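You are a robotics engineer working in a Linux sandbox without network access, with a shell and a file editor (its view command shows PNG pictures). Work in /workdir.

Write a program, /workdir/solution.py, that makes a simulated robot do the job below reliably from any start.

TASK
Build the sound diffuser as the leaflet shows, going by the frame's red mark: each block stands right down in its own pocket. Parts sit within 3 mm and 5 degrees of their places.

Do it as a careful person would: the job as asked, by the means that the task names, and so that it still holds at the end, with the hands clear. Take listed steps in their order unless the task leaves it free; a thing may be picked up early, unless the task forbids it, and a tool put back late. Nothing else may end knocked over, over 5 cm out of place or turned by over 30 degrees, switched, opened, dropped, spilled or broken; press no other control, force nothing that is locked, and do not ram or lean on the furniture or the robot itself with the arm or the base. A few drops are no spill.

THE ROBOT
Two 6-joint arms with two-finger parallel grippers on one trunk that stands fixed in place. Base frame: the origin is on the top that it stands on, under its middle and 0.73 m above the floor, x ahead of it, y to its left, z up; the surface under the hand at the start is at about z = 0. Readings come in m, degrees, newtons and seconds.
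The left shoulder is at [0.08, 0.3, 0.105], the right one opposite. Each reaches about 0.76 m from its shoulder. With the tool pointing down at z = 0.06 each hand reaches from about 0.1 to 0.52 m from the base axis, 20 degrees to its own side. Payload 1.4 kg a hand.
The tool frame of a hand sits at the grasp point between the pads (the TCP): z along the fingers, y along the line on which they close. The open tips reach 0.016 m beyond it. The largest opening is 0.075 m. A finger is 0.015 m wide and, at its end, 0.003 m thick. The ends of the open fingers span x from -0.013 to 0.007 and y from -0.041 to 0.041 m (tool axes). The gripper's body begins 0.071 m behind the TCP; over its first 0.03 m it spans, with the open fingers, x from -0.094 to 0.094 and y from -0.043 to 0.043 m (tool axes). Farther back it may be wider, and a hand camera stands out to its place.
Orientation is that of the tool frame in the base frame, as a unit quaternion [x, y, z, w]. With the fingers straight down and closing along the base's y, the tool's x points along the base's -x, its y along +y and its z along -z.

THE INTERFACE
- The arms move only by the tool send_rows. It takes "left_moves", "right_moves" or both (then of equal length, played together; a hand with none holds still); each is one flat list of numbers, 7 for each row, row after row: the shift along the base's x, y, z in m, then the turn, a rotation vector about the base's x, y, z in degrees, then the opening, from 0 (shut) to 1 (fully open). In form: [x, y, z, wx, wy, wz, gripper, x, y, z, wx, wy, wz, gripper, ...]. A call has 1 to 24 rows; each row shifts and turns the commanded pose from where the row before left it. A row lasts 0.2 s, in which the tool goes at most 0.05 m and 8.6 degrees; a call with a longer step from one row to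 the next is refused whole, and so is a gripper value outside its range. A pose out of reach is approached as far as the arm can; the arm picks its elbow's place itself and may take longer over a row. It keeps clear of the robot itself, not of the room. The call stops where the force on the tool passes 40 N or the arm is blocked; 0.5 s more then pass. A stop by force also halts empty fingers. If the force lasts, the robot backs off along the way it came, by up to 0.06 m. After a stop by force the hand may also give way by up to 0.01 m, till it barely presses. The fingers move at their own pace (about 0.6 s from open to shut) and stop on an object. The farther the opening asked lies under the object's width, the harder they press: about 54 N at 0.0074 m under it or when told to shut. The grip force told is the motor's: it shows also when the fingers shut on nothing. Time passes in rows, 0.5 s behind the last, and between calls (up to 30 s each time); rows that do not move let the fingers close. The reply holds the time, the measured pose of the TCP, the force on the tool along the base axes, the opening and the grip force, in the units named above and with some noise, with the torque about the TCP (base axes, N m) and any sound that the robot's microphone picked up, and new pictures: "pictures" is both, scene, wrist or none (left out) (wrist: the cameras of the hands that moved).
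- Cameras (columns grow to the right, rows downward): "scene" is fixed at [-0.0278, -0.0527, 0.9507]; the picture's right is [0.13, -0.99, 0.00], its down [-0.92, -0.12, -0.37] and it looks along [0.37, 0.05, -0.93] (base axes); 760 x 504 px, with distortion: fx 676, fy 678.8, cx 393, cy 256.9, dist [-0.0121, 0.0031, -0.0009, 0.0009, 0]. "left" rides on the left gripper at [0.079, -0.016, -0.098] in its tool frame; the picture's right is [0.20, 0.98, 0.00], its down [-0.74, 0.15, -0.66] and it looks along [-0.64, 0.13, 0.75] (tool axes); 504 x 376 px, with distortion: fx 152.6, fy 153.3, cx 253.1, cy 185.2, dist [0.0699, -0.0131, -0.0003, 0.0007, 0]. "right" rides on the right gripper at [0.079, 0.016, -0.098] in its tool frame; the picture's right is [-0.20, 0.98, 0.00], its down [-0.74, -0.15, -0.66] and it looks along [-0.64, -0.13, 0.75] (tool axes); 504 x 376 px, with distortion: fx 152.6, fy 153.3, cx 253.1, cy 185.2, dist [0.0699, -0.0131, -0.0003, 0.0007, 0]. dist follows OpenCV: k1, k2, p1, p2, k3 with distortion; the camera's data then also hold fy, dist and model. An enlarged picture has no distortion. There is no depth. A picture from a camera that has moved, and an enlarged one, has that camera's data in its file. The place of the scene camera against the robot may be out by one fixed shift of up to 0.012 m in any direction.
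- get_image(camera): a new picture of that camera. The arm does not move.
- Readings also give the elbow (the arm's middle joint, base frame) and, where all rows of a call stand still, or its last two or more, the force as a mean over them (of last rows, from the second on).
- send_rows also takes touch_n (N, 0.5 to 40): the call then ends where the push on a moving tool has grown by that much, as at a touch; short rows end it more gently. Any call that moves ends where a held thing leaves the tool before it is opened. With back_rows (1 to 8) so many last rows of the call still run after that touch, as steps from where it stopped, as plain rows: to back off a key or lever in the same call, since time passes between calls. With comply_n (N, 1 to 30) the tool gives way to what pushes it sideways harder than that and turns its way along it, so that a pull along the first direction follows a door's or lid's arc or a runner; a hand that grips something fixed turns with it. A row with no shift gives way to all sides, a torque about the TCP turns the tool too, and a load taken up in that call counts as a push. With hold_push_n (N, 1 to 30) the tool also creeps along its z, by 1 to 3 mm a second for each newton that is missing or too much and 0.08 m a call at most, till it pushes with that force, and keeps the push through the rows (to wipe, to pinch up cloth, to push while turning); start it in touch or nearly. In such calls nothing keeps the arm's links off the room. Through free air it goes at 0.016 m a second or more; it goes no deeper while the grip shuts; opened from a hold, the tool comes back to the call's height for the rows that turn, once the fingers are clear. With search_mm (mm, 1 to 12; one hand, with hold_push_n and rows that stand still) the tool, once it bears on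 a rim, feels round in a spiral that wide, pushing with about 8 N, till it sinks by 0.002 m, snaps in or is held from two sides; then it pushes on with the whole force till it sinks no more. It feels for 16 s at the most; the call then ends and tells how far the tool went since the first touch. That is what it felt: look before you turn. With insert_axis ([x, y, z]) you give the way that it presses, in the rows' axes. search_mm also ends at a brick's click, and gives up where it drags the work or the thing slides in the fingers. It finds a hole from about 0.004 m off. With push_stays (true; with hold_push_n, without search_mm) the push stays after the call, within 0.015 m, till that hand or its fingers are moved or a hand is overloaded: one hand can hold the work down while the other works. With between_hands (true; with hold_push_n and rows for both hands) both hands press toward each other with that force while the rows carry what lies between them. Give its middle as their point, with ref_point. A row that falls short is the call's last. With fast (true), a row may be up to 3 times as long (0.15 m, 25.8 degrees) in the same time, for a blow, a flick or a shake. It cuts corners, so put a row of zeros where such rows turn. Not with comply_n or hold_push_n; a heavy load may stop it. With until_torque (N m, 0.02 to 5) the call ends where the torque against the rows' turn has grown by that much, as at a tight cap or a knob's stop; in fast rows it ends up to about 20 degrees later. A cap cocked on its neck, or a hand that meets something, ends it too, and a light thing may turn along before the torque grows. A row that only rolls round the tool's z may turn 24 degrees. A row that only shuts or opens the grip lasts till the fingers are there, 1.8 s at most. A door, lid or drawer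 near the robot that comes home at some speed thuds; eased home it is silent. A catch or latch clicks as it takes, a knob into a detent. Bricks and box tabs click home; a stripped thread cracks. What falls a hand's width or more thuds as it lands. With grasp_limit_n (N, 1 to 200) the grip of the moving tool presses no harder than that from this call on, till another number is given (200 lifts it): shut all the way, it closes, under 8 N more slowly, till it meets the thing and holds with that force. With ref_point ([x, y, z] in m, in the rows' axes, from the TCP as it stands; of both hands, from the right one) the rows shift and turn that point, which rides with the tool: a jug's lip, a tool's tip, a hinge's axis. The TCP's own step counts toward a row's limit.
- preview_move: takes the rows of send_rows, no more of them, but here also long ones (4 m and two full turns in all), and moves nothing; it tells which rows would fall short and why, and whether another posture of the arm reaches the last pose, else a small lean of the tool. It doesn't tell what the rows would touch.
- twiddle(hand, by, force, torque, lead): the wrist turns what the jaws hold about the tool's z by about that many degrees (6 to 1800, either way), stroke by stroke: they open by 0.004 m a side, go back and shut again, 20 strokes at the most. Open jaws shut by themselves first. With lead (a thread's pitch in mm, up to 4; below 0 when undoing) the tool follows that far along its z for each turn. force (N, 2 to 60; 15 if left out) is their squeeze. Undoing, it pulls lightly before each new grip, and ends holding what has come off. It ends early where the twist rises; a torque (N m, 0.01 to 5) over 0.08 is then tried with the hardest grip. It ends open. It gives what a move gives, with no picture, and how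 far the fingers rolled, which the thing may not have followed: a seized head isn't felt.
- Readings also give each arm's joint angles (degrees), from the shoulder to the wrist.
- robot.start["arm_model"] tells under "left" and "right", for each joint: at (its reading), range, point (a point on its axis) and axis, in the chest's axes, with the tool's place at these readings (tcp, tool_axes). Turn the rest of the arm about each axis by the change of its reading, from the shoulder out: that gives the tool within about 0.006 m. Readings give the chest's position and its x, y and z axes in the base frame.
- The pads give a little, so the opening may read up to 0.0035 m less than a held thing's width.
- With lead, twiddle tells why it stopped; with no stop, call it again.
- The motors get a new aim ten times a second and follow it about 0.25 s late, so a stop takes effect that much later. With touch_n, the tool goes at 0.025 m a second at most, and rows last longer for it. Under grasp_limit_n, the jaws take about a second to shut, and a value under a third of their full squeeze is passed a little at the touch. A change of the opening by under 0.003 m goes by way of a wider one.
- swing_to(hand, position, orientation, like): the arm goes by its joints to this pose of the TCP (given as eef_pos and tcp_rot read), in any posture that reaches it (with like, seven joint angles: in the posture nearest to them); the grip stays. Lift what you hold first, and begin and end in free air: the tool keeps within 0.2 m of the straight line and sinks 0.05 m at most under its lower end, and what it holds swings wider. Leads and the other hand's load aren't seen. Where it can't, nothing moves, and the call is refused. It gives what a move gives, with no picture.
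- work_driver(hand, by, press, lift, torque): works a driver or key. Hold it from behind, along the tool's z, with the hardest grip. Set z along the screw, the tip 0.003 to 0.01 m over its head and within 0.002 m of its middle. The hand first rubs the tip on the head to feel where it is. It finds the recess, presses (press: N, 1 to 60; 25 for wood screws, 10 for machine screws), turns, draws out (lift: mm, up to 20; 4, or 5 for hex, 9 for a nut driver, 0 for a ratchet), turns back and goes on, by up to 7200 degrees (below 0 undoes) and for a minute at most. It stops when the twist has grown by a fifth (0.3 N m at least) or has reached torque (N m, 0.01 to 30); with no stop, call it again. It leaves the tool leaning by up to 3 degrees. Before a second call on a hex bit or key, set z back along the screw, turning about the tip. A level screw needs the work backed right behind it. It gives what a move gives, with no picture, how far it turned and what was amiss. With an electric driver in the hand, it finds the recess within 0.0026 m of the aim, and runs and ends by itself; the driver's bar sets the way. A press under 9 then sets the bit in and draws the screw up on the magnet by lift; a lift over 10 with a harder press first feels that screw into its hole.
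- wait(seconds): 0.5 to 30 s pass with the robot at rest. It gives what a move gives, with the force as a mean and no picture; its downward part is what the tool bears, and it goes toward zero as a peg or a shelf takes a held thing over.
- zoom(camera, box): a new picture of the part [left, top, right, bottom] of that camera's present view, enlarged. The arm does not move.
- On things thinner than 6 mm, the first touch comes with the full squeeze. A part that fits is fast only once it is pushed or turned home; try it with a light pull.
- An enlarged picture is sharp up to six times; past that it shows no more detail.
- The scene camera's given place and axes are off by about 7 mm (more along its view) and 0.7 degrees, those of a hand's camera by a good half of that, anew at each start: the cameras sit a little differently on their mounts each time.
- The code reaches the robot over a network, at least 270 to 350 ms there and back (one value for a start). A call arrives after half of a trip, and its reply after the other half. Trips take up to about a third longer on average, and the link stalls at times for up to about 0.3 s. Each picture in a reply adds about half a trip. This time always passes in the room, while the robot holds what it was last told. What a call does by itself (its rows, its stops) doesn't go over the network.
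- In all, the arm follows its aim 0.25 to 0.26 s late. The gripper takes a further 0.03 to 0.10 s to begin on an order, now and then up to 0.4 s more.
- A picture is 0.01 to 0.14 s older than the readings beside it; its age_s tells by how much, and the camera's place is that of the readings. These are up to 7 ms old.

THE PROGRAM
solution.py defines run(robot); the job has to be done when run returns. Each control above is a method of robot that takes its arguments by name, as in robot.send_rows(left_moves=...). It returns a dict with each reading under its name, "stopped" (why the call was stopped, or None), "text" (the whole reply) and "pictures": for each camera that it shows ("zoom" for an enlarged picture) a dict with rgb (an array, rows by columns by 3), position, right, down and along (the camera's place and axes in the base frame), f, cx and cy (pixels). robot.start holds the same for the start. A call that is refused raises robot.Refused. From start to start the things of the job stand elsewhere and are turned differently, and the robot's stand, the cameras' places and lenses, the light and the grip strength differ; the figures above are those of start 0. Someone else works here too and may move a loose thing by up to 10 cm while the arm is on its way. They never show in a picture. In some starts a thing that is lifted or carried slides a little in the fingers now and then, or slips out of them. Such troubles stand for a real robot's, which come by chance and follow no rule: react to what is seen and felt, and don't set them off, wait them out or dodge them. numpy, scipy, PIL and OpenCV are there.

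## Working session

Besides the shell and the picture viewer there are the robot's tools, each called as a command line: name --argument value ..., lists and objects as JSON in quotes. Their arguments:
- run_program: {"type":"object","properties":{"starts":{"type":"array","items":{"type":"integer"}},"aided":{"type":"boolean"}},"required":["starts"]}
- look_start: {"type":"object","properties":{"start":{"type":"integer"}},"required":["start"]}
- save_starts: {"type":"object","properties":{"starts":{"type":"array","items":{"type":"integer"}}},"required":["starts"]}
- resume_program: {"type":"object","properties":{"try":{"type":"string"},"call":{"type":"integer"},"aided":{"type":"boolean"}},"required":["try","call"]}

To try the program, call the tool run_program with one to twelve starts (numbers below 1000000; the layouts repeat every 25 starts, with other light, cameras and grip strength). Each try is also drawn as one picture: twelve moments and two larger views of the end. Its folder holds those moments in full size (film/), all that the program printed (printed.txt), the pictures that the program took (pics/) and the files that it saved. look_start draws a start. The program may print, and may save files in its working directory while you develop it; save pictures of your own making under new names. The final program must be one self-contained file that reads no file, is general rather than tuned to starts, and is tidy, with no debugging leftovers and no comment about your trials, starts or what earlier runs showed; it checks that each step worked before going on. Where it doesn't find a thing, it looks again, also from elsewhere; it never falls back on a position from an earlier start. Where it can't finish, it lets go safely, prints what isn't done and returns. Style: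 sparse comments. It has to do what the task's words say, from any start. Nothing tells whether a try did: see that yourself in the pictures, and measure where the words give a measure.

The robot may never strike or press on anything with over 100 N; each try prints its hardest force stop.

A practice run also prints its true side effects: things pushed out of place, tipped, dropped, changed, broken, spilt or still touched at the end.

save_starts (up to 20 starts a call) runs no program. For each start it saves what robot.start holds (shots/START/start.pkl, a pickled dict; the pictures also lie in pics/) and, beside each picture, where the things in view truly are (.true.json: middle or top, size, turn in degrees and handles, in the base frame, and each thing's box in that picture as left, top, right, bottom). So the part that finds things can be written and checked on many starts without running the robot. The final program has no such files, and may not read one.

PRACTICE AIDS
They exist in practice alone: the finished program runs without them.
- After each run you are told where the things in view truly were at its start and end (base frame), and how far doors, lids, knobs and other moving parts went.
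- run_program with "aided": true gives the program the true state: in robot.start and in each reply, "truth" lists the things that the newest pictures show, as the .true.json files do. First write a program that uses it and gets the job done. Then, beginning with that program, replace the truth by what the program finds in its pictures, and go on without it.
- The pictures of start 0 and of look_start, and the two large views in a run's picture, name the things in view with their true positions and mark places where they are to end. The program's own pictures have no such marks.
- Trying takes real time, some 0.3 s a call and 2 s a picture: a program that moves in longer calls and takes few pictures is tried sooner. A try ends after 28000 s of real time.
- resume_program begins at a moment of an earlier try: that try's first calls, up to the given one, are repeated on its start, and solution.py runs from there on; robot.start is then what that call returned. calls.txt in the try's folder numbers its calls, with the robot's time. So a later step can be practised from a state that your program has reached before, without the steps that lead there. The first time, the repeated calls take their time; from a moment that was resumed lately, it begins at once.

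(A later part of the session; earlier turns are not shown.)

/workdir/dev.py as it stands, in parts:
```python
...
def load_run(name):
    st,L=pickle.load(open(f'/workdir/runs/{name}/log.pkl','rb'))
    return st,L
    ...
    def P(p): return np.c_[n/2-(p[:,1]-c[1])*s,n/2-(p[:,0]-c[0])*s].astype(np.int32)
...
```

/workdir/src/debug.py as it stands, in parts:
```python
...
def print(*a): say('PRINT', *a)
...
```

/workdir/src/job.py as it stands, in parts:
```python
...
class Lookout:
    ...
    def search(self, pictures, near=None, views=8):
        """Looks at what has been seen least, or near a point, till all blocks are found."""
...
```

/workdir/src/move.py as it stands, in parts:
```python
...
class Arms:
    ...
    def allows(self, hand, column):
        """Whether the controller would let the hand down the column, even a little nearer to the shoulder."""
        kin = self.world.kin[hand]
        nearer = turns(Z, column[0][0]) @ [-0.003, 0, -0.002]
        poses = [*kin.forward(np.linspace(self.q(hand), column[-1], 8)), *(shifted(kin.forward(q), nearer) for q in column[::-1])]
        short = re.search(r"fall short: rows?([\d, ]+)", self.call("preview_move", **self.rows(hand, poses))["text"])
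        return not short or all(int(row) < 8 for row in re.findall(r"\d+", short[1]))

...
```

run_program --starts '[75,77,87,94,59,60,63,65,66,67]' --aided true

```text
start 75: the program ran to its end; ended at 719 s after 581 calls; force stops 0; side effects: none; picture: runs/020_start75/film.png
truly, at the start (base frame, m): diffuser frame middle [0.275, 0.037, 0.016], turned -89.0 degrees; short block middle [0.177, -0.158, 0.015], turned -58.0 degrees; short block middle [0.113, 0.113, 0.015], turned -77.0 degrees; short block middle [0.413, 0.343, 0.015], turned -94.0 degrees; short block middle [0.436, 0.119, 0.015], turned -107.0 degrees; medium block middle [0.458, -0.029, 0.028], turned -91.0 degrees; medium block middle [0.394, -0.152, 0.028], turned -103.0 degrees; medium block middle [0.157, 0.288, 0.028], turned -114.0 degrees; medium block middle [0.312, -0.253, 0.028], turned -77.0 degrees; long block middle [0.474, -0.106, 0.04], turned 72.0 degrees; long block middle [0.316, 0.208, 0.04], turned -95.0 degrees; long block middle [0.323, 0.301, 0.04], turned -107.0 degrees; long block middle [0.393, -0.256, 0.04], turned -102.0 degrees; extra long block middle [0.482, -0.246, 0.053], turned -96.0 degrees; extra long block middle [0.231, -0.254, 0.053], turned -70.0 degrees; extra long block middle [0.448, 0.197, 0.053], turned 27.0 degrees
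truly, at the end (base frame, m): diffuser frame middle [0.275, 0.037, 0.016], turned -89.0 degrees; short block middle [0.205, 0.012, 0.033], turned -89.0 degrees; short block middle [0.3, -0.032, 0.033], turned -89.0 degrees; short block middle [0.25, 0.107, 0.033], turned -179.0 degrees; short block middle [0.344, 0.062, 0.033], turned -89.0 degrees; medium block middle [0.298, 0.061, 0.046], turned -88.0 degrees; medium block middle [0.347, -0.032, 0.046], turned -89.0 degrees; medium block middle [0.203, 0.105, 0.046], turned -179.0 degrees; medium block middle [0.252, 0.014, 0.046], turned -89.0 degrees; long block middle [0.204, 0.059, 0.058], turned 91.0 degrees; long block middle [0.344, 0.109, 0.058], turned -89.0 degrees; long block middle [0.253, -0.034, 0.058], turned -179.0 degrees; long block middle [0.299, 0.014, 0.058], turned -89.0 degrees; extra long block middle [0.346, 0.015, 0.071], turned -88.0 degrees; extra long block middle [0.207, -0.035, 0.071], turned 2.0 degrees; extra long block middle [0.297, 0.108, 0.071], turned 1.0 degrees
seated 16 calls 581 sim 718.6 real 833 cpu 67 troubles ['medium block: the arm falls short']

start 77: the program ran to its end; ended at 843 s after 724 calls; force stops 0; side effects: none; picture: runs/020_start77/film.png
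truly, at the start (base frame, m): diffuser frame middle [0.299, 0.031, 0.016], turned -86.0 degrees; short block middle [0.163, -0.139, 0.015], turned -96.0 degrees; short block middle [0.133, 0.14, 0.015], turned -82.0 degrees; short block middle [0.436, 0.28, 0.015], turned 71.0 degrees; short block middle [0.375, 0.183, 0.015], turned -92.0 degrees; medium block middle [0.364, -0.169, 0.028], turned -104.0 degrees; medium block middle [0.279, -0.144, 0.028], turned -94.0 degrees; medium block middle [0.146, 0.283, 0.028], turned -169.0 degrees; medium block middle [0.237, -0.25, 0.028], turned -48.0 degrees; long block middle [0.456, -0.108, 0.04], turned -86.0 degrees; long block middle [0.292, 0.187, 0.04], turned -96.0 degrees; long block middle [0.257, 0.316, 0.04], turned -74.0 degrees; long block middle [0.404, -0.275, 0.04], turned 159.0 degrees; extra long block middle [0.462, -0.201, 0.053], turned -100.0 degrees; extra long block middle [0.147, -0.216, 0.053], turned -77.0 degrees; extra long block middle [0.46, 0.198, 0.053], turned -97.0 degrees
truly, at the end (base frame, m): diffuser frame middle [0.299, 0.031, 0.016], turned -86.0 degrees; short block middle [0.23, 0.003, 0.033], turned -86.0 degrees; short block middle [0.326, -0.038, 0.033], turned -86.0 degrees; short block middle [0.367, 0.059, 0.033], turned 4.0 degrees; short block middle [0.271, 0.099, 0.033], turned -177.0 degrees; medium block middle [0.321, 0.055, 0.046], turned -86.0 degrees; medium block middle [0.373, -0.035, 0.046], turned -86.0 degrees; medium block middle [0.224, 0.096, 0.046], turned -177.0 degrees; medium block middle [0.277, 0.006, 0.046], turned 4.0 degrees; long block middle [0.227, 0.049, 0.058], turned -86.0 degrees; long block middle [0.364, 0.105, 0.058],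 turned -86.0 degrees; long block middle [0.28, -0.041, 0.058], turned -177.0 degrees; long block middle [0.323, 0.008, 0.058], turned -177.0 degrees; extra long block middle [0.37, 0.012, 0.071], turned -86.0 degrees; extra long block middle [0.233, -0.044, 0.071], turned -86.0 degrees; extra long block middle [0.318, 0.102, 0.071], turned -87.0 degrees
seated 16 calls 724 sim 843.0 real 985 cpu 66 troubles []

start 87: the program ran to its end; ended at 826 s after 734 calls; force stops 0; side effects: none; picture: runs/020_start87/film.png
truly, at the start (base frame, m): diffuser frame middle [0.238, -0.028, 0.016], turned -92.0 degrees; short block middle [0.063, -0.078, 0.015], turned 106.0 degrees; short block middle [0.138, 0.137, 0.015], turned -55.0 degrees; short block middle [0.413, 0.249, 0.015], turned -91.0 degrees; short block middle [0.325, 0.14, 0.015], turned -97.0 degrees; medium block middle [0.344, -0.206, 0.028], turned -78.0 degrees; medium block middle [0.265, -0.188, 0.028], turned -130.0 degrees; medium block middle [0.172, 0.244, 0.028], turned -107.0 degrees; medium block middle [0.155, -0.29, 0.028], turned -75.0 degrees; long block middle [0.395, -0.138, 0.04], turned -80.0 degrees; long block middle [0.252, 0.16, 0.04], turned -78.0 degrees; long block middle [0.255, 0.255, 0.04], turned -71.0 degrees; long block middle [0.361, -0.297, 0.04], turned -96.0 degrees; extra long block middle [0.444, -0.291, 0.053], turned -115.0 degrees; extra long block middle [0.084, -0.145, 0.053], turned -87.0 degrees; extra long block middle [0.402, 0.072, 0.053], turned -81.0 degrees
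truly, at the end (base frame, m): diffuser frame middle [0.238, -0.028, 0.016], turned -92.0 degrees; short block middle [0.167, -0.048, 0.033], turned 88.0 degrees; short block middle [0.309, -0.007, 0.033], turned -2.0 degrees; short block middle [0.217, 0.043, 0.033], turned -92.0 degrees; short block middle [0.259, -0.099, 0.033], turned -93.0 degrees; medium block middle [0.305, -0.101, 0.046], turned -92.0 degrees; medium block middle [0.171, 0.046, 0.046], turned -92.0 degrees; medium block middle [0.262, -0.005, 0.046], turned 178.0 degrees; medium block middle [0.213, -0.05, 0.046], turned -2.0 degrees; long block middle [0.169, -0.002, 0.058], turned -2.0 degrees; long block middle [0.211, -0.097, 0.058], turned -92.0 degrees; long block middle [0.261, -0.052, 0.058], turned 178.0 degrees; long block middle [0.311, 0.04, 0.058], turned -2.0 degrees; extra long block middle [0.165, -0.095, 0.071], turned 88.0 degrees; extra long block middle [0.307, -0.054, 0.071], turned -2.0 degrees; extra long block middle [0.264, 0.041, 0.071], turned -93.0 degrees
seated 16 calls 734 sim 826.1 real 970 cpu 79 troubles []

start 94: the program ran to its end; ended at 781 s after 586 calls; force stops 0; side effects: none; picture: runs/020_start94/film.png
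truly, at the start (base frame, m): diffuser frame middle [0.359, 0.042, 0.016], turned -85.0 degrees; short block middle [0.146, -0.175, 0.015], turned -73.0 degrees; short block middle [0.171, 0.132, 0.015], turned -130.0 degrees; short block middle [0.475, 0.286, 0.015], turned -94.0 degrees; short block middle [0.383, 0.193, 0.015], turned -95.0 degrees; medium block middle [0.381, -0.184, 0.028], turned -80.0 degrees; medium block middle [0.288, -0.148, 0.028], turned -106.0 degrees; medium block middle [0.152, 0.305, 0.028], turned 8.0 degrees; medium block middle [0.241, -0.25, 0.028], turned -94.0 degrees; long block middle [0.461, -0.144, 0.04], turned -106.0 degrees; long block middle [0.311, 0.198, 0.04], turned -73.0 degrees; long block middle [0.282, 0.303, 0.04], turned -79.0 degrees; long block middle [0.313, -0.299, 0.04], turned -126.0 degrees; extra long block middle [0.472, -0.26, 0.053], turned -55.0 degrees; extra long block middle [0.093, -0.101, 0.053], turned -86.0 degrees; extra long block middle [0.458, 0.195, 0.053], turned -91.0 degrees
truly, at the end (base frame, m): diffuser frame middle [0.359, 0.042, 0.016], turned -85.0 degrees; short block middle [0.389, -0.026, 0.033], turned -85.0 degrees; short block middle [0.291, 0.013, 0.033], turned -175.0 degrees; short block middle [0.33, 0.11, 0.033], turned -85.0 degrees; short block middle [0.427, 0.072, 0.033], turned -85.0 degrees; medium block middle [0.338, 0.017, 0.046], turned -85.0 degrees; medium block middle [0.283, 0.105, 0.046], turned -85.0 degrees; medium block middle [0.381, 0.067, 0.046], turned 5.0 degrees; medium block middle [0.436, -0.022, 0.046], turned -85.0 degrees; long block middle [0.288, 0.059, 0.058], turned -85.0 degrees; long block middle [0.423, 0.118, 0.058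], turned -85.0 degrees; long block middle [0.342, -0.03, 0.058], turned -85.0 degrees; long block middle [0.385, 0.021, 0.058], turned -85.0 degrees; extra long block middle [0.334, 0.063, 0.071], turned 5.0 degrees; extra long block middle [0.296, -0.034, 0.071], turned -84.0 degrees; extra long block middle [0.431, 0.025, 0.071], turned -85.0 degrees
seated 16 calls 586 sim 781.0 real 855 cpu 62 troubles []

start 59: the program ran to its end; ended at 766 s after 571 calls; force stops 0; side effects: none; picture: runs/020_start59/film.png
truly, at the start (base frame, m): diffuser frame middle [0.351, 0.03, 0.016], turned -86.0 degrees; short block middle [0.089, -0.087, 0.015], turned -3.0 degrees; short block middle [0.154, 0.121, 0.015], turned -117.0 degrees; short block middle [0.466, 0.291, 0.015], turned -85.0 degrees; short block middle [0.396, 0.187, 0.015], turned -81.0 degrees; medium block middle [0.381, -0.126, 0.028], turned -106.0 degrees; medium block middle [0.263, -0.126, 0.028], turned -83.0 degrees; medium block middle [0.147, 0.208, 0.028], turned 95.0 degrees; medium block middle [0.312, -0.22, 0.028], turned -65.0 degrees; long block middle [0.466, -0.182, 0.04], turned -93.0 degrees; long block middle [0.295, 0.191, 0.04], turned -83.0 degrees; long block middle [0.312, 0.302, 0.04], turned -110.0 degrees; long block middle [0.38, -0.233, 0.04], turned -100.0 degrees; extra long block middle [0.464, -0.244, 0.053], turned -77.0 degrees; extra long block middle [0.227, -0.249, 0.053], turned -117.0 degrees; extra long block middle [0.465, 0.213, 0.053], turned -96.0 degrees
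truly, at the end (base frame, m): diffuser frame middle [0.351, 0.03, 0.016], turned -86.0 degrees; short block middle [0.282, 0.002, 0.033], turned 4.0 degrees; short block middle [0.379, -0.039, 0.033], turned -176.0 degrees; short block middle [0.42, 0.058, 0.033], turned -86.0 degrees; short block middle [0.324, 0.099, 0.033], turned -86.0 degrees; medium block middle [0.425, -0.035, 0.046], turned -86.0 degrees; medium block middle [0.373, 0.054, 0.046], turned -86.0 degrees; medium block middle [0.329, 0.005, 0.046], turned 93.0 degrees; medium block middle [0.277, 0.095, 0.046], turned 4.0 degrees; long block middle [0.376, 0.008, 0.058], turned -86.0 degrees; long block middle [0.417, 0.104, 0.058], turned -87.0 degrees; long block middle [0.28, 0.049, 0.058], turned -177.0 degrees; long block middle [0.333, -0.042, 0.058], turned -86.0 degrees; extra long block middle [0.327, 0.051, 0.071], turned -86.0 degrees; extra long block middle [0.286, -0.044, 0.071], turned -86.0 degrees; extra long block middle [0.37, 0.101, 0.071], turned -87.0 degrees
seated 16 calls 571 sim 765.9 real 857 cpu 69 troubles ['medium block: a block is not where it was', 'extra long block: it has slid in the fingers', 'extra long block: stopped in row 1 (left hand): the he']

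start 60: the program ran to its end; ended at 657 s after 519 calls; force stops 0; side effects: none; picture: runs/020_start60/film.png
truly, at the start (base frame, m): diffuser frame middle [0.311, 0.03, 0.016], turned -92.0 degrees; short block middle [0.186, -0.154, 0.015], turned -82.0 degrees; short block middle [0.099, 0.071, 0.015], turned -74.0 degrees; short block middle [0.381, 0.368, 0.015], turned 155.0 degrees; short block middle [0.38, 0.184, 0.015], turned -101.0 degrees; medium block middle [0.386, -0.123, 0.028], turned 97.0 degrees; medium block middle [0.285, -0.144, 0.028], turned -87.0 degrees; medium block middle [0.148, 0.22, 0.028], turned 66.0 degrees; medium block middle [0.335, -0.23, 0.028], turned -109.0 degrees; long block middle [0.469, -0.063, 0.04], turned 179.0 degrees; long block middle [0.3, 0.178, 0.04], turned -77.0 degrees; long block middle [0.306, 0.267, 0.04], turned -98.0 degrees; long block middle [0.456, -0.162, 0.04], turned -109.0 degrees; extra long block middle [0.487, -0.244, 0.053], turned -122.0 degrees; extra long block middle [0.09, -0.095, 0.053], turned -88.0 degrees; extra long block middle [0.476, 0.165, 0.053], turned -100.0 degrees
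truly, at the end (base frame, m): diffuser frame middle [0.311, 0.03, 0.016], turned -92.0 degrees; short block middle [0.331, -0.041, 0.033], turned -92.0 degrees; short block middle [0.239, 0.01, 0.033], turned -92.0 degrees; short block middle [0.29, 0.101, 0.033], turned 177.0 degrees; short block middle [0.382, 0.051, 0.033], turned -92.0 degrees; medium block middle [0.243, 0.103, 0.046], turned 177.0 degrees; medium block middle [0.378, -0.043, 0.046], turned -92.0 degrees; medium block middle [0.335, 0.052, 0.046], turned 178.0 degrees; medium block middle [0.286, 0.007, 0.046], turned -92.0 degrees; long block middle [0.241, 0.056, 0.058], turned -92.0 degrees; long block middle [0.384, 0.097, 0.058], turned -92.0 degrees; long block middle [0.333, 0.005, 0.058], turned 178.0 degrees; long block middle [0.285, -0.039, 0.058], turned -92.0 degrees; extra long block middle [0.38, 0.004, 0.071], turned -92.0 degrees; extra long block middle [0.337, 0.099, 0.071], turned -2.0 degrees; extra long block middle [0.289, 0.054, 0.071], turned -93.0 degrees
seated 16 calls 519 sim 656.9 real 748 cpu 60 troubles []

start 63: the program ran to its end; ended at 1390 s after 2859 calls; force stops 0; side effects: none; picture: runs/020_start63/film.png
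truly, at the start (base frame, m): diffuser frame middle [0.309, 0.047, 0.016], turned -93.0 degrees; short block middle [0.239, -0.123, 0.015], turned -79.0 degrees; short block middle [0.127, 0.13, 0.015], turned -118.0 degrees; short block middle [0.449, 0.278, 0.015], turned -115.0 degrees; short block middle [0.376, 0.214, 0.015], turned -90.0 degrees; medium block middle [0.391, -0.145, 0.028], turned -79.0 degrees; medium block middle [0.318, -0.133, 0.028], turned -103.0 degrees; medium block middle [0.181, 0.308, 0.028], turned 14.0 degrees; medium block middle [0.262, -0.205, 0.028], turned -115.0 degrees; long block middle [0.471, -0.146, 0.04], turned -102.0 degrees; long block middle [0.314, 0.199, 0.04], turned -89.0 degrees; long block middle [0.317, 0.282, 0.04], turned 76.0 degrees; long block middle [0.387, -0.212, 0.04], turned -94.0 degrees; extra long block middle [0.431, -0.275, 0.053], turned -87.0 degrees; extra long block middle [0.126, -0.161, 0.053], turned -102.0 degrees; extra long block middle [0.466, 0.19, 0.053], turned -19.0 degrees
truly, at the end (base frame, m): diffuser frame middle [0.309, 0.047, 0.016], turned -93.0 degrees; short block middle [0.329, -0.025, 0.033], turned -93.0 degrees; short block middle [0.238, 0.027, 0.033], turned -93.0 degrees; short block middle [0.449, 0.278, 0.015], turned -115.0 degrees; short block middle [0.376, 0.214, 0.015], turned -90.0 degrees; medium block middle [0.391, -0.145, 0.028], turned -79.0 degrees; medium block middle [0.318, -0.133, 0.028], turned -103.0 degrees; medium block middle [0.181, 0.308, 0.028], turned 14.0 degrees; medium block middle [0.262, -0.205, 0.028], turned -115.0 degrees; long block middle [0.471, -0.146, 0.04], turned -102.0 degrees; long block middle [0.314, 0.199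, 0.04], turned -89.0 degrees; long block middle [0.317, 0.282, 0.04], turned 76.0 degrees; long block middle [0.387, -0.212, 0.04], turned -94.0 degrees; extra long block middle [0.431, -0.275, 0.053], turned -87.0 degrees; extra long block middle [0.466, 0.19, 0.053], turned -19.0 degrees; extra long block middle [0.382, 0.309, 0.053], turned -89.0 degrees
 **k)
               ~~~~~~^^^^^^^^^^^^^^^
  File "solution.py", line 2024, in _b_step
    if _tm.time() - _T0 > _LIMIT: raise _Late()
                                  ^^^^^^^^^^^^^
<run_path>._Late

seated 2 calls 2859 sim 1390.0 real 2665 cpu 87 troubles ['extra long block: no clear way']

start 65: the program ran to its end; ended at 645 s after 449 calls; force stops 0; side effects: none; picture: runs/020_start65/film.png
truly, at the start (base frame, m): diffuser frame middle [0.335, 0.047, 0.016], turned -91.0 degrees; short block middle [0.201, -0.125, 0.015], turned 35.0 degrees; short block middle [0.112, 0.135, 0.015], turned -54.0 degrees; short block middle [0.442, 0.285, 0.015], turned -83.0 degrees; short block middle [0.364, 0.201, 0.015], turned -83.0 degrees; medium block middle [0.376, -0.16, 0.028], turned -155.0 degrees; medium block middle [0.175, -0.013, 0.028], turned -98.0 degrees; medium block middle [0.161, 0.284, 0.028], turned -78.0 degrees; medium block middle [0.329, -0.24, 0.028], turned -46.0 degrees; long block middle [0.469, -0.142, 0.04], turned -104.0 degrees; long block middle [0.293, 0.202, 0.04], turned -79.0 degrees; long block middle [0.297, 0.266, 0.04], turned -97.0 degrees; long block middle [0.412, -0.281, 0.04], turned -26.0 degrees; extra long block middle [0.493, -0.217, 0.053], turned -109.0 degrees; extra long block middle [0.183, -0.217, 0.053], turned -124.0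 degrees; extra long block middle [0.473, 0.196, 0.053], turned -89.0 degrees
truly, at the end (base frame, m): diffuser frame middle [0.335, 0.047, 0.016], turned -91.0 degrees; short block middle [0.265, 0.025, 0.033], turned -1.0 degrees; short block middle [0.357, -0.024, 0.033], turned -91.0 degrees; short block middle [0.313, 0.118, 0.033], turned -92.0 degrees; short block middle [0.406, 0.069, 0.033], turned -92.0 degrees; medium block middle [0.359, 0.07, 0.046], turned 179.0 degrees; medium block middle [0.311, 0.024, 0.046], turned -91.0 degrees; medium block middle [0.267, 0.119, 0.046], turned -91.0 degrees; medium block middle [0.404, -0.024, 0.046], turned -1.0 degrees; long block middle [0.31, -0.022, 0.058], turned -91.0 degrees; long block middle [0.266, 0.072, 0.058], turned -92.0 degrees; long block middle [0.407, 0.115, 0.058], turned -91.0 degrees; long block middle [0.358, 0.023, 0.058], turned -2.0 degrees; extra long block middle [0.405, 0.022, 0.071], turned -91.0 degrees; extra long block middle [0.263, -0.022, 0.071], turned -91.0 degrees; extra long block middle [0.313, 0.071, 0.071], turned -92.0 degrees
seated 16 calls 449 sim 644.9 real 673 cpu 57 troubles ['medium block: a block is not where it was']

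start 66: the program ran to its end; ended at 706 s after 569 calls; force stops 0; side effects: none; picture: runs/020_start66/film.png
truly, at the start (base frame, m): diffuser frame middle [0.31, -0.065, 0.016], turned -84.0 degrees; short block middle [0.187, -0.245, 0.015], turned 64.0 degrees; short block middle [0.176, 0.098, 0.015], turned -54.0 degrees; short block middle [0.478, 0.167, 0.015], turned -75.0 degrees; short block middle [0.381, 0.095, 0.015], turned -79.0 degrees; medium block middle [0.481, -0.165, 0.028], turned -85.0 degrees; medium block middle [0.318, -0.223, 0.028], turned -120.0 degrees; medium block middle [0.072, 0.08, 0.028], turned 144.0 degrees; medium block middle [0.309, -0.345, 0.028], turned -102.0 degrees; long block middle [0.473, -0.231, 0.04], turned -6.0 degrees; long block middle [0.312, 0.092, 0.04], turned -76.0 degrees; long block middle [0.263, 0.174, 0.04], turned -119.0 degrees; long block middle [0.394, -0.353, 0.04], turned -112.0 degrees; extra long block middle [0.483, -0.333, 0.053], turned -83.0 degrees; extra long block middle [0.196, -0.319, 0.053], turned -107.0 degrees; extra long block middle [0.478, 0.038, 0.053], turned -98.0 degrees
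truly, at the end (base frame, m): diffuser frame middle [0.31, -0.065, 0.016], turned -84.0 degrees; short block middle [0.34, -0.133, 0.033], turned 96.0 degrees; short block middle [0.243, -0.095, 0.033], turned -84.0 degrees; short block middle [0.28, 0.002, 0.033], turned -84.0 degrees; short block middle [0.378, -0.035, 0.033], turned -84.0 degrees; medium block middle [0.386, -0.128, 0.046], turned 6.0 degrees; medium block middle [0.289, -0.091, 0.046], turned -84.0 degrees; medium block middle [0.331, -0.04, 0.046], turned -175.0 degrees; medium block middle [0.234, -0.003, 0.046], turned 6.0 degrees; long block middle [0.373, 0.011, 0.058], turned 6.0 degrees; long block middle [0.294, -0.137, 0.058], turned -84.0 degrees; long block middle [0.335, -0.086, 0.058], turned -175.0 degrees; long block middle [0.238, -0.049, 0.058], turned -84.0 degrees; extra long block middle [0.285, -0.044, 0.071], turned -84.0 degrees; extra long block middle [0.382, -0.082, 0.071], turned -174.0 degrees; extra long block middle [0.247, -0.142, 0.071], turned -84.0 degrees
seated 16 calls 569 sim 705.4 real 816 cpu 65 troubles []

start 67: the program ran to its end; ended at 1046 s after 703 calls; force stops 0; side effects: none; picture: runs/020_start67/film.png
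truly, at the start (base frame, m): diffuser frame middle [0.319, -0.066, 0.016], turned -90.0 degrees; short block middle [0.215, -0.217, 0.015], turned 22.0 degrees; short block middle [0.154, -0.021, 0.015], turned -85.0 degrees; short block middle [0.491, 0.193, 0.015], turned -92.0 degrees; short block middle [0.368, 0.088, 0.015], turned -89.0 degrees; medium block middle [0.463, -0.142, 0.028], turned -98.0 degrees; medium block middle [0.164, -0.142, 0.028], turned -120.0 degrees; medium block middle [0.118, 0.154, 0.028], turned -55.0 degrees; medium block middle [0.301, -0.223, 0.028], turned -79.0 degrees; long block middle [0.471, -0.27, 0.04], turned -90.0 degrees; long block middle [0.304, 0.192, 0.04], turned -102.0 degrees; long block middle [0.375, -0.303, 0.04], turned -103.0 degrees; extra long block middle [0.428, -0.375, 0.053], turned -86.0 degrees; extra long block middle [0.217, -0.325, 0.053], turned -76.0 degrees; extra long block middle [0.448, 0.084, 0.053], turned -140.0 degrees; extra long block middle [0.374, 0.155, 0.053], turned -96.0 degrees
truly, at the end (base frame, m): diffuser frame middle [0.324, -0.085, 0.016], turned -91.0 degrees; short block middle [0.395, -0.063, 0.033], turned -1.0 degrees; short block middle [0.303, -0.014, 0.033], turned -91.0 degrees; short block middle [0.346, -0.155, 0.033], turned 179.0 degrees; short block middle [0.254, -0.106, 0.033], turned -91.0 degrees; medium block middle [0.256, -0.013, 0.046], turned -91.0 degrees; medium block middle [0.348, -0.062, 0.046], turned -92.0 degrees; medium block middle [0.301, -0.107, 0.046], turned -91.0 degrees; medium block middle [0.393, -0.156, 0.046], turned 179.0 degrees; long block middle [0.396, -0.016, 0.058], turned -91.0 degrees; long block middle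 [0.255, -0.06, 0.058], turned -90.0 degrees; long block middle [0.3, -0.154, 0.058], turned -91.0 degrees; long block middle [0.347, -0.108, 0.058], turned -91.0 degrees; extra long block middle [0.394, -0.109, 0.071], turned -1.0 degrees; extra long block middle [0.349, -0.015, 0.071], turned -1.0 degrees; extra long block middle [0.253, -0.153, 0.071], turned 179.0 degrees
seated 16 calls 703 sim 1046.3 real 1116 cpu 83 troubles ['short block: the block is not made out', 'medium block: a block is not where it was', 'long block: the frame was not where it had been', 'long block: it has slid in the fingers', 'long block: stopped in row 16 (right hand): the held t']
```

```bash
cd /workdir && grep -v '^      see' runs/020_start63/log.txt | sed "s/{'touch_n': /T/" | tail -42 | cut -c1-170 | head -30; python3 - <<'E'
exec(open('dev.py').read())
import collections
for s in (63,77,87,60):
    st,L=load_run(f'020_start{s}'); P=[l for l in L if l[0]=='call' and l[2]=='preview_move']; c=collections.Counter()
    for l in P:
        m=re.search(r"fall short: rows?([\d, ]+)",l[4]['text']); rows=[int(r) for r in re.findall(r'\d+',m[1])] if m else []
        n=len(list(l[3].values())[0])//7
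        c['ok' if not rows else 'early only' if max(rows)<8 else 'all late' if min(rows)>=8 else 'early+late']+=1
    print(s,len(P),dict(c))
    if s==63:
        for l in (P[20],P[300],P[-1]): print('  ',l[1],list(l[3]),l[4]['text'][:420].replace('\n',' | '))
E
```

```text
  #66 t147 r 2 T12}  tcp [231.0, 23.0, 80.0] miss [2.4, 0.9, 4.6] F [-0.7, 0.1, -0.5] gap 0.041 foot [2.41, 1.3, 26.54] tilt [-0.3, -0.4] yaw 0.1
  #67 look r f 428 drift [-1.4, 0.1, 0.2]
    => foot [1.77, 1.1, 26.9] tilt [-0.4, -0.7] yaw -0.0 held [-4.4, -0.2, 19.6]
  #68 t149 r 2 T12}  tcp [230.0, 22.0, 70.0] miss [1.6, -0.1, -2.3] F [-0.1, 0.5, 0.3] gap 0.041 foot [1.55, -0.12, 16.71] tilt [0.0, 0.1] yaw -0.0
  #69 t150 r 2 T12}  tcp [230.0, 21.0, 70.0] miss [1.3, -0.7, -2.1] F [-1.1, -2.1, -1.8] gap 0.041 foot [1.19, -0.83, 16.94] tilt [0.2, 0.2] yaw -0.2
  #70 t151 r 2 T12}  tcp [228.0, 22.0, 73.0] miss [-0.6, 0.1, 0.8] F [-0.6, -1.6, -0.1] gap 0.041 foot [-0.73, -0.13, 19.81] tilt [0.2, 0.3] yaw -0.2
  #71 t152 r 2 T12}  tcp [228.0, 22.0, 72.0] miss [-0.4, -0.0, -0.4] F [0.3, 1.1, -0.2] gap 0.041 foot [-0.49, -0.17, 18.6] tilt [0.1, 0.2] yaw 0.1
  #72 t154 r 3 T8}  tcp [229.0, 23.0, 56.0] miss [0.4, 1.2, 3.6] F [-0.1, 0.2, 0.1] gap 0.041 foot [0.62, 1.53, 2.47] tilt [-0.6, -0.5] yaw 0.0
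  #73 look r f 435 drift [-1.5, 0.5, 0.1]
    => foot [-0.18, 2.18, 1.81] tilt [-0.5, -1.0] yaw 0.1 held [-5.0, -0.1, 20.3]
  #74 t157 r 3   tcp [228.0, 22.0, 53.0] miss [1.0, -0.8, -2.7] F [0.3, -0.2, 0.0] gap 0.049 foot [0.9, 1.39, -0.83] tilt [-0.6, -1.0] yaw 0.0
  #75 t159 r 7   tcp [228.0, 20.0, 102.0] miss [-0.4, -1.9, -1.7] F [-0.5, -0.6, 0.0] gap 0.049 
  #76 look r f 399 drift [-1.6, 0.2, 0.2]
SEATED b2 True [-0.5, 0.3, -0.4] [0.1, 0.0]
DETOUR [('b0', [443.0, 277.0, 15.0]), ('b1', [368.0, 213.0, 15.0])]
   detour b12
PICK right b12 [375.0, 309.0, 52.0] lean 70 q [56.0, 56.0, 55.0, -1.0, -32.0, -10.0] cost 2.8 cpu 87
!! Trouble in travel no clear way
PRINT extra long block: no clear way
  #2858 t1388 r 3   tcp [228.0, 21.0, 105.0] miss [1.1, -0.0, 1.4] F [0.7, 0.4, 0.6] gap 0.0549 
  #2859 t1390 r 8   tcp [228.0, 21.0, 162.0] miss [0.1, 0.5, -2.8] F [0.6, 0.3, -0.5] gap 0.0549 
Traceback (most recent call last):
  File "solution.py", line 2039, in run
    try: _run(spy)
         ~~~~^^^^^
  File "solution.py", line 1952, in run
    Job(robot).work()
    ~~~~~~~~~~~~~~~^^
  File "solution.py", line 1943, in work
    if not self.attempt(self.step):
63 2785 {'ok': 167, 'early+late': 2610, 'all late': 8}
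   93 ['left_moves'] left hand would fall short: row 3, 4, 5, 6, 7, 8, 9, 10, 11, 12, 13, 14, 15 (row 3: the arm would meet the other arm; short by 0.035 m and 13.0 degrees; another posture of the arm reaches the last pose)
   373 ['left_moves'] left hand would fall short: row 3, 4, 5, 6, 7, 8, 9, 10, 11, 12, 13, 14, 15 (row 3: the arm would meet the other arm; short by 0.027 m and 7.0 degrees; another posture of the arm reaches the last pose)
   2857 ['right_moves'] every row is in reach
77 310 {'ok': 116, 'early+late': 174, 'all late': 19, 'early only': 1}
87 325 {'ok': 77, 'early+late': 182, 'all late': 66}
60 133 {'ok': 81, 'early+late': 46, 'early only': 1, 'all late': 5}
```

```bash
cd /workdir && ls && wc -l src/*.py && cat build.sh && cat src/move.py
```

```text
a.txt
b.txt
build.sh
dev.py
dry.py
fake.py
m.png
pics
replay.py
runs
self.pkl
shots
solution.py
solution_012.py
src
src_012
src_014
start0
t1.py
t10.py
t11.py
t12.py
t13.py
t14.py
t15.py
t16.py
t17.py
t18.py
t19.py
t2.py
t20.py
t21.py
t22.py
t23.py
t24.py
t3.py
t30.py
t31.py
t32.py
t33.py
t34.py
t4.py
t40.py
t41.py
t42.py
t43.py
t44.py
t45.py
t46.py
t47.py
t48.py
t49.py
t5.py
t50.py
t51.py
t52.py
t53.py
t54.py
t55.py
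t56.py
t57.py
t58.py
t6.py
t7.py
t8.py
t9.py
tmp
tools.py
tro.sh
    93 src/debug.py
   143 src/find.py
   564 src/job.py
   150 src/kin.py
   152 src/model.py
   121 src/move.py
    37 src/p4.py
    23 src/p5.py
    23 src/p6.py
    27 src/p7.py
   328 src/plan.py
   271 src/see.py
   223 src/world.py
  2155 total
#!/bin/bash
cd /workdir
cat src/{kin,model,see,world,find,plan,move,job}.py > solution.py
[ "$1" = final ] || cat src/debug.py >> solution.py
python3 -c "import ast;ast.parse(open('/workdir/solution.py').read())" && wc -l solution.py


# ---------------------------------------------------------------- the robot

class Arms:
    """Sends moves, takes pictures and keeps the readings."""

    def __init__(self, robot, world):
        self.robot, self.world = robot, world
        self.grip = {h: OPENING for h in HANDS}
        self.reply = robot.start

    def call(self, control, **arguments):
        try:
            return getattr(self.robot, control)(**arguments)
        except self.robot.Refused as why:
            raise Trouble(f"refused: {why}")

    def note(self, reply):
        self.reply = reply
        for h in HANDS:
            self.world.reading[h] = read_pose(reply, h)

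    def gap(self, hand):
        return self.reply[hand + "_finger_gap"]

    def q(self, hand):
        return self.world.kin[hand].inverse(self.world.reading[hand])

    def rows(self, hand, poses):
        rows = []
        for last, T in zip(poses, poses[1:]):
            rows += [*(T[:3, 3] - last[:3, 3]), *(rotvec(T[:3, :3] @ last[:3, :3].T) / RAD), self.grip[hand] / OPENING]
        return {hand + "_moves": [float(v) for v in rows]}

    def send(self, hand, poses, **options):
        """Makes the steps between the motor poses, a row each. Returns why it stopped early, or None."""
        for k in range(0, len(poses) - 1, 24):
            self.note(self.call("send_rows", **self.rows(hand, poses[k:k + 25]), **options))
            why = self.reply["stopped"] or next((s for s in SHORTFALLS if s in self.reply["text"]), None)
            if why:
                return why
        return None

    def allows(self, hand, column):
        """Whether the controller would let the hand down the column, even a little nearer to the shoulder."""
        kin = self.world.kin[hand]
        nearer = turns(Z, column[0][0]) @ [-0.003, 0, -0.002]
        poses = [*kin.forward(np.linspace(self.q(hand), column[-1], 8)), *(shifted(kin.forward(q), nearer) for q in column[::-1])]
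        short = re.search(r"fall short: rows?([\d, ]+)", self.call("preview_move", **self.rows(hand, poses))["text"])
        return not short or all(int(row) < 8 for row in re.findall(r"\d+", short[1]))

    def follow(self, hand, legs, step=0.04):
        """Goes along the legs of a route, with a short rest at the end of each. False if the arm falls short."""
        poses = [self.world.reading[hand]]
        for leg in legs:
            if len(leg) > 1:
                poses += thin([poses[-1], *self.world.kin[hand].forward(np.array(leg[1:]))], step)[1:]
                poses.append(poses[-1])
        why = self.send(hand, poses)
        if why and why not in SHORTFALLS:
            raise Trouble(why)
        return not why

    def steer(self, hand, T, step=0.015, **options):
        """One straight move toward the true tool pose T."""
        return self.send(hand, thin([self.world.reading[hand], self.world.motor_pose(hand, T)], step), **options)

    def rest(self, hand, **options):
        return self.send(hand, [self.world.reading[hand]] * 3, **options)

    def set_gap(self, hand, gap):
        self.grip[hand] = gap
        self.rest(hand)

    def scene(self):
        return Picture(self.call("get_image", camera="scene")["pictures"]["scene"], "scene", self.world.tint["scene"])

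    def look(self, hand, pts):
        """An enlarged picture of the points from the hand's camera."""
        w, lens = self.world, self.robot.start["pictures"][hand]
        c = apply(inv(w.tool(hand) @ w.mounted(hand)), pts)
        size = np.array(lens["rgb"].shape[1::-1])
        px = np.clip(c[:, :2] / np.maximum(c[:, 2:], 0.02) * lens["f"] + [lens["cx"], lens["cy"]], 0, size)
        half = size * np.clip((np.ptp(px, axis=0) / size).max(), 0.2, 0.8) / 2
        middle = np.clip((px.min(0) + px.max(0)) / 2, half, size - half)
        box = [int(v) for v in np.r_[middle - half, middle + half]]
        pic = self.call("zoom", camera=hand, box=box)["pictures"]["zoom"]
        w.reading[hand] = camera_pose(pic) @ inv(w.eye[hand])
        w.new_posture(hand)
        return self.wrap(pic, hand)

    def wrap(self, pic, hand):
        w = self.world
        picture = Picture(pic, hand, w.tint[hand], w.reading[hand], inv(w.mounted(hand)), self.gap(hand))
        picture.T = w.camera(picture)
        return picture


SHORTFALLS = ("out of reach", "robot's body")


def thin(poses, step):
    """As few rows as keep close to the poses and within a row's limits."""
    dense = poses[:1]
    for T in poses[1:]:
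        shift, turn = apart(dense[-1], T)
        n = int(max(shift / step, turn / (7.5 * RAD))) + 1
        dense += [blend(dense[-1], T, (k + 1) / n) for k in range(n)]
    rows, i = dense[:1], 0
    while i < len(dense) - 1:
        j = i + 1
        while j < len(dense) - 1:
            shift, turn = apart(dense[i], dense[j + 1])
            bow = apart(blend(dense[i], dense[j + 1], 0.5), blend(dense[(i + j + 1) // 2], dense[(i + j + 2) // 2], 0.5))
            if shift > step or turn > 7.5 * RAD or bow[0] > 0.003 or bow[1] > 1 * RAD:
                break
            j += 1
        rows.append(dense[j])
        i = j
    return rows
```

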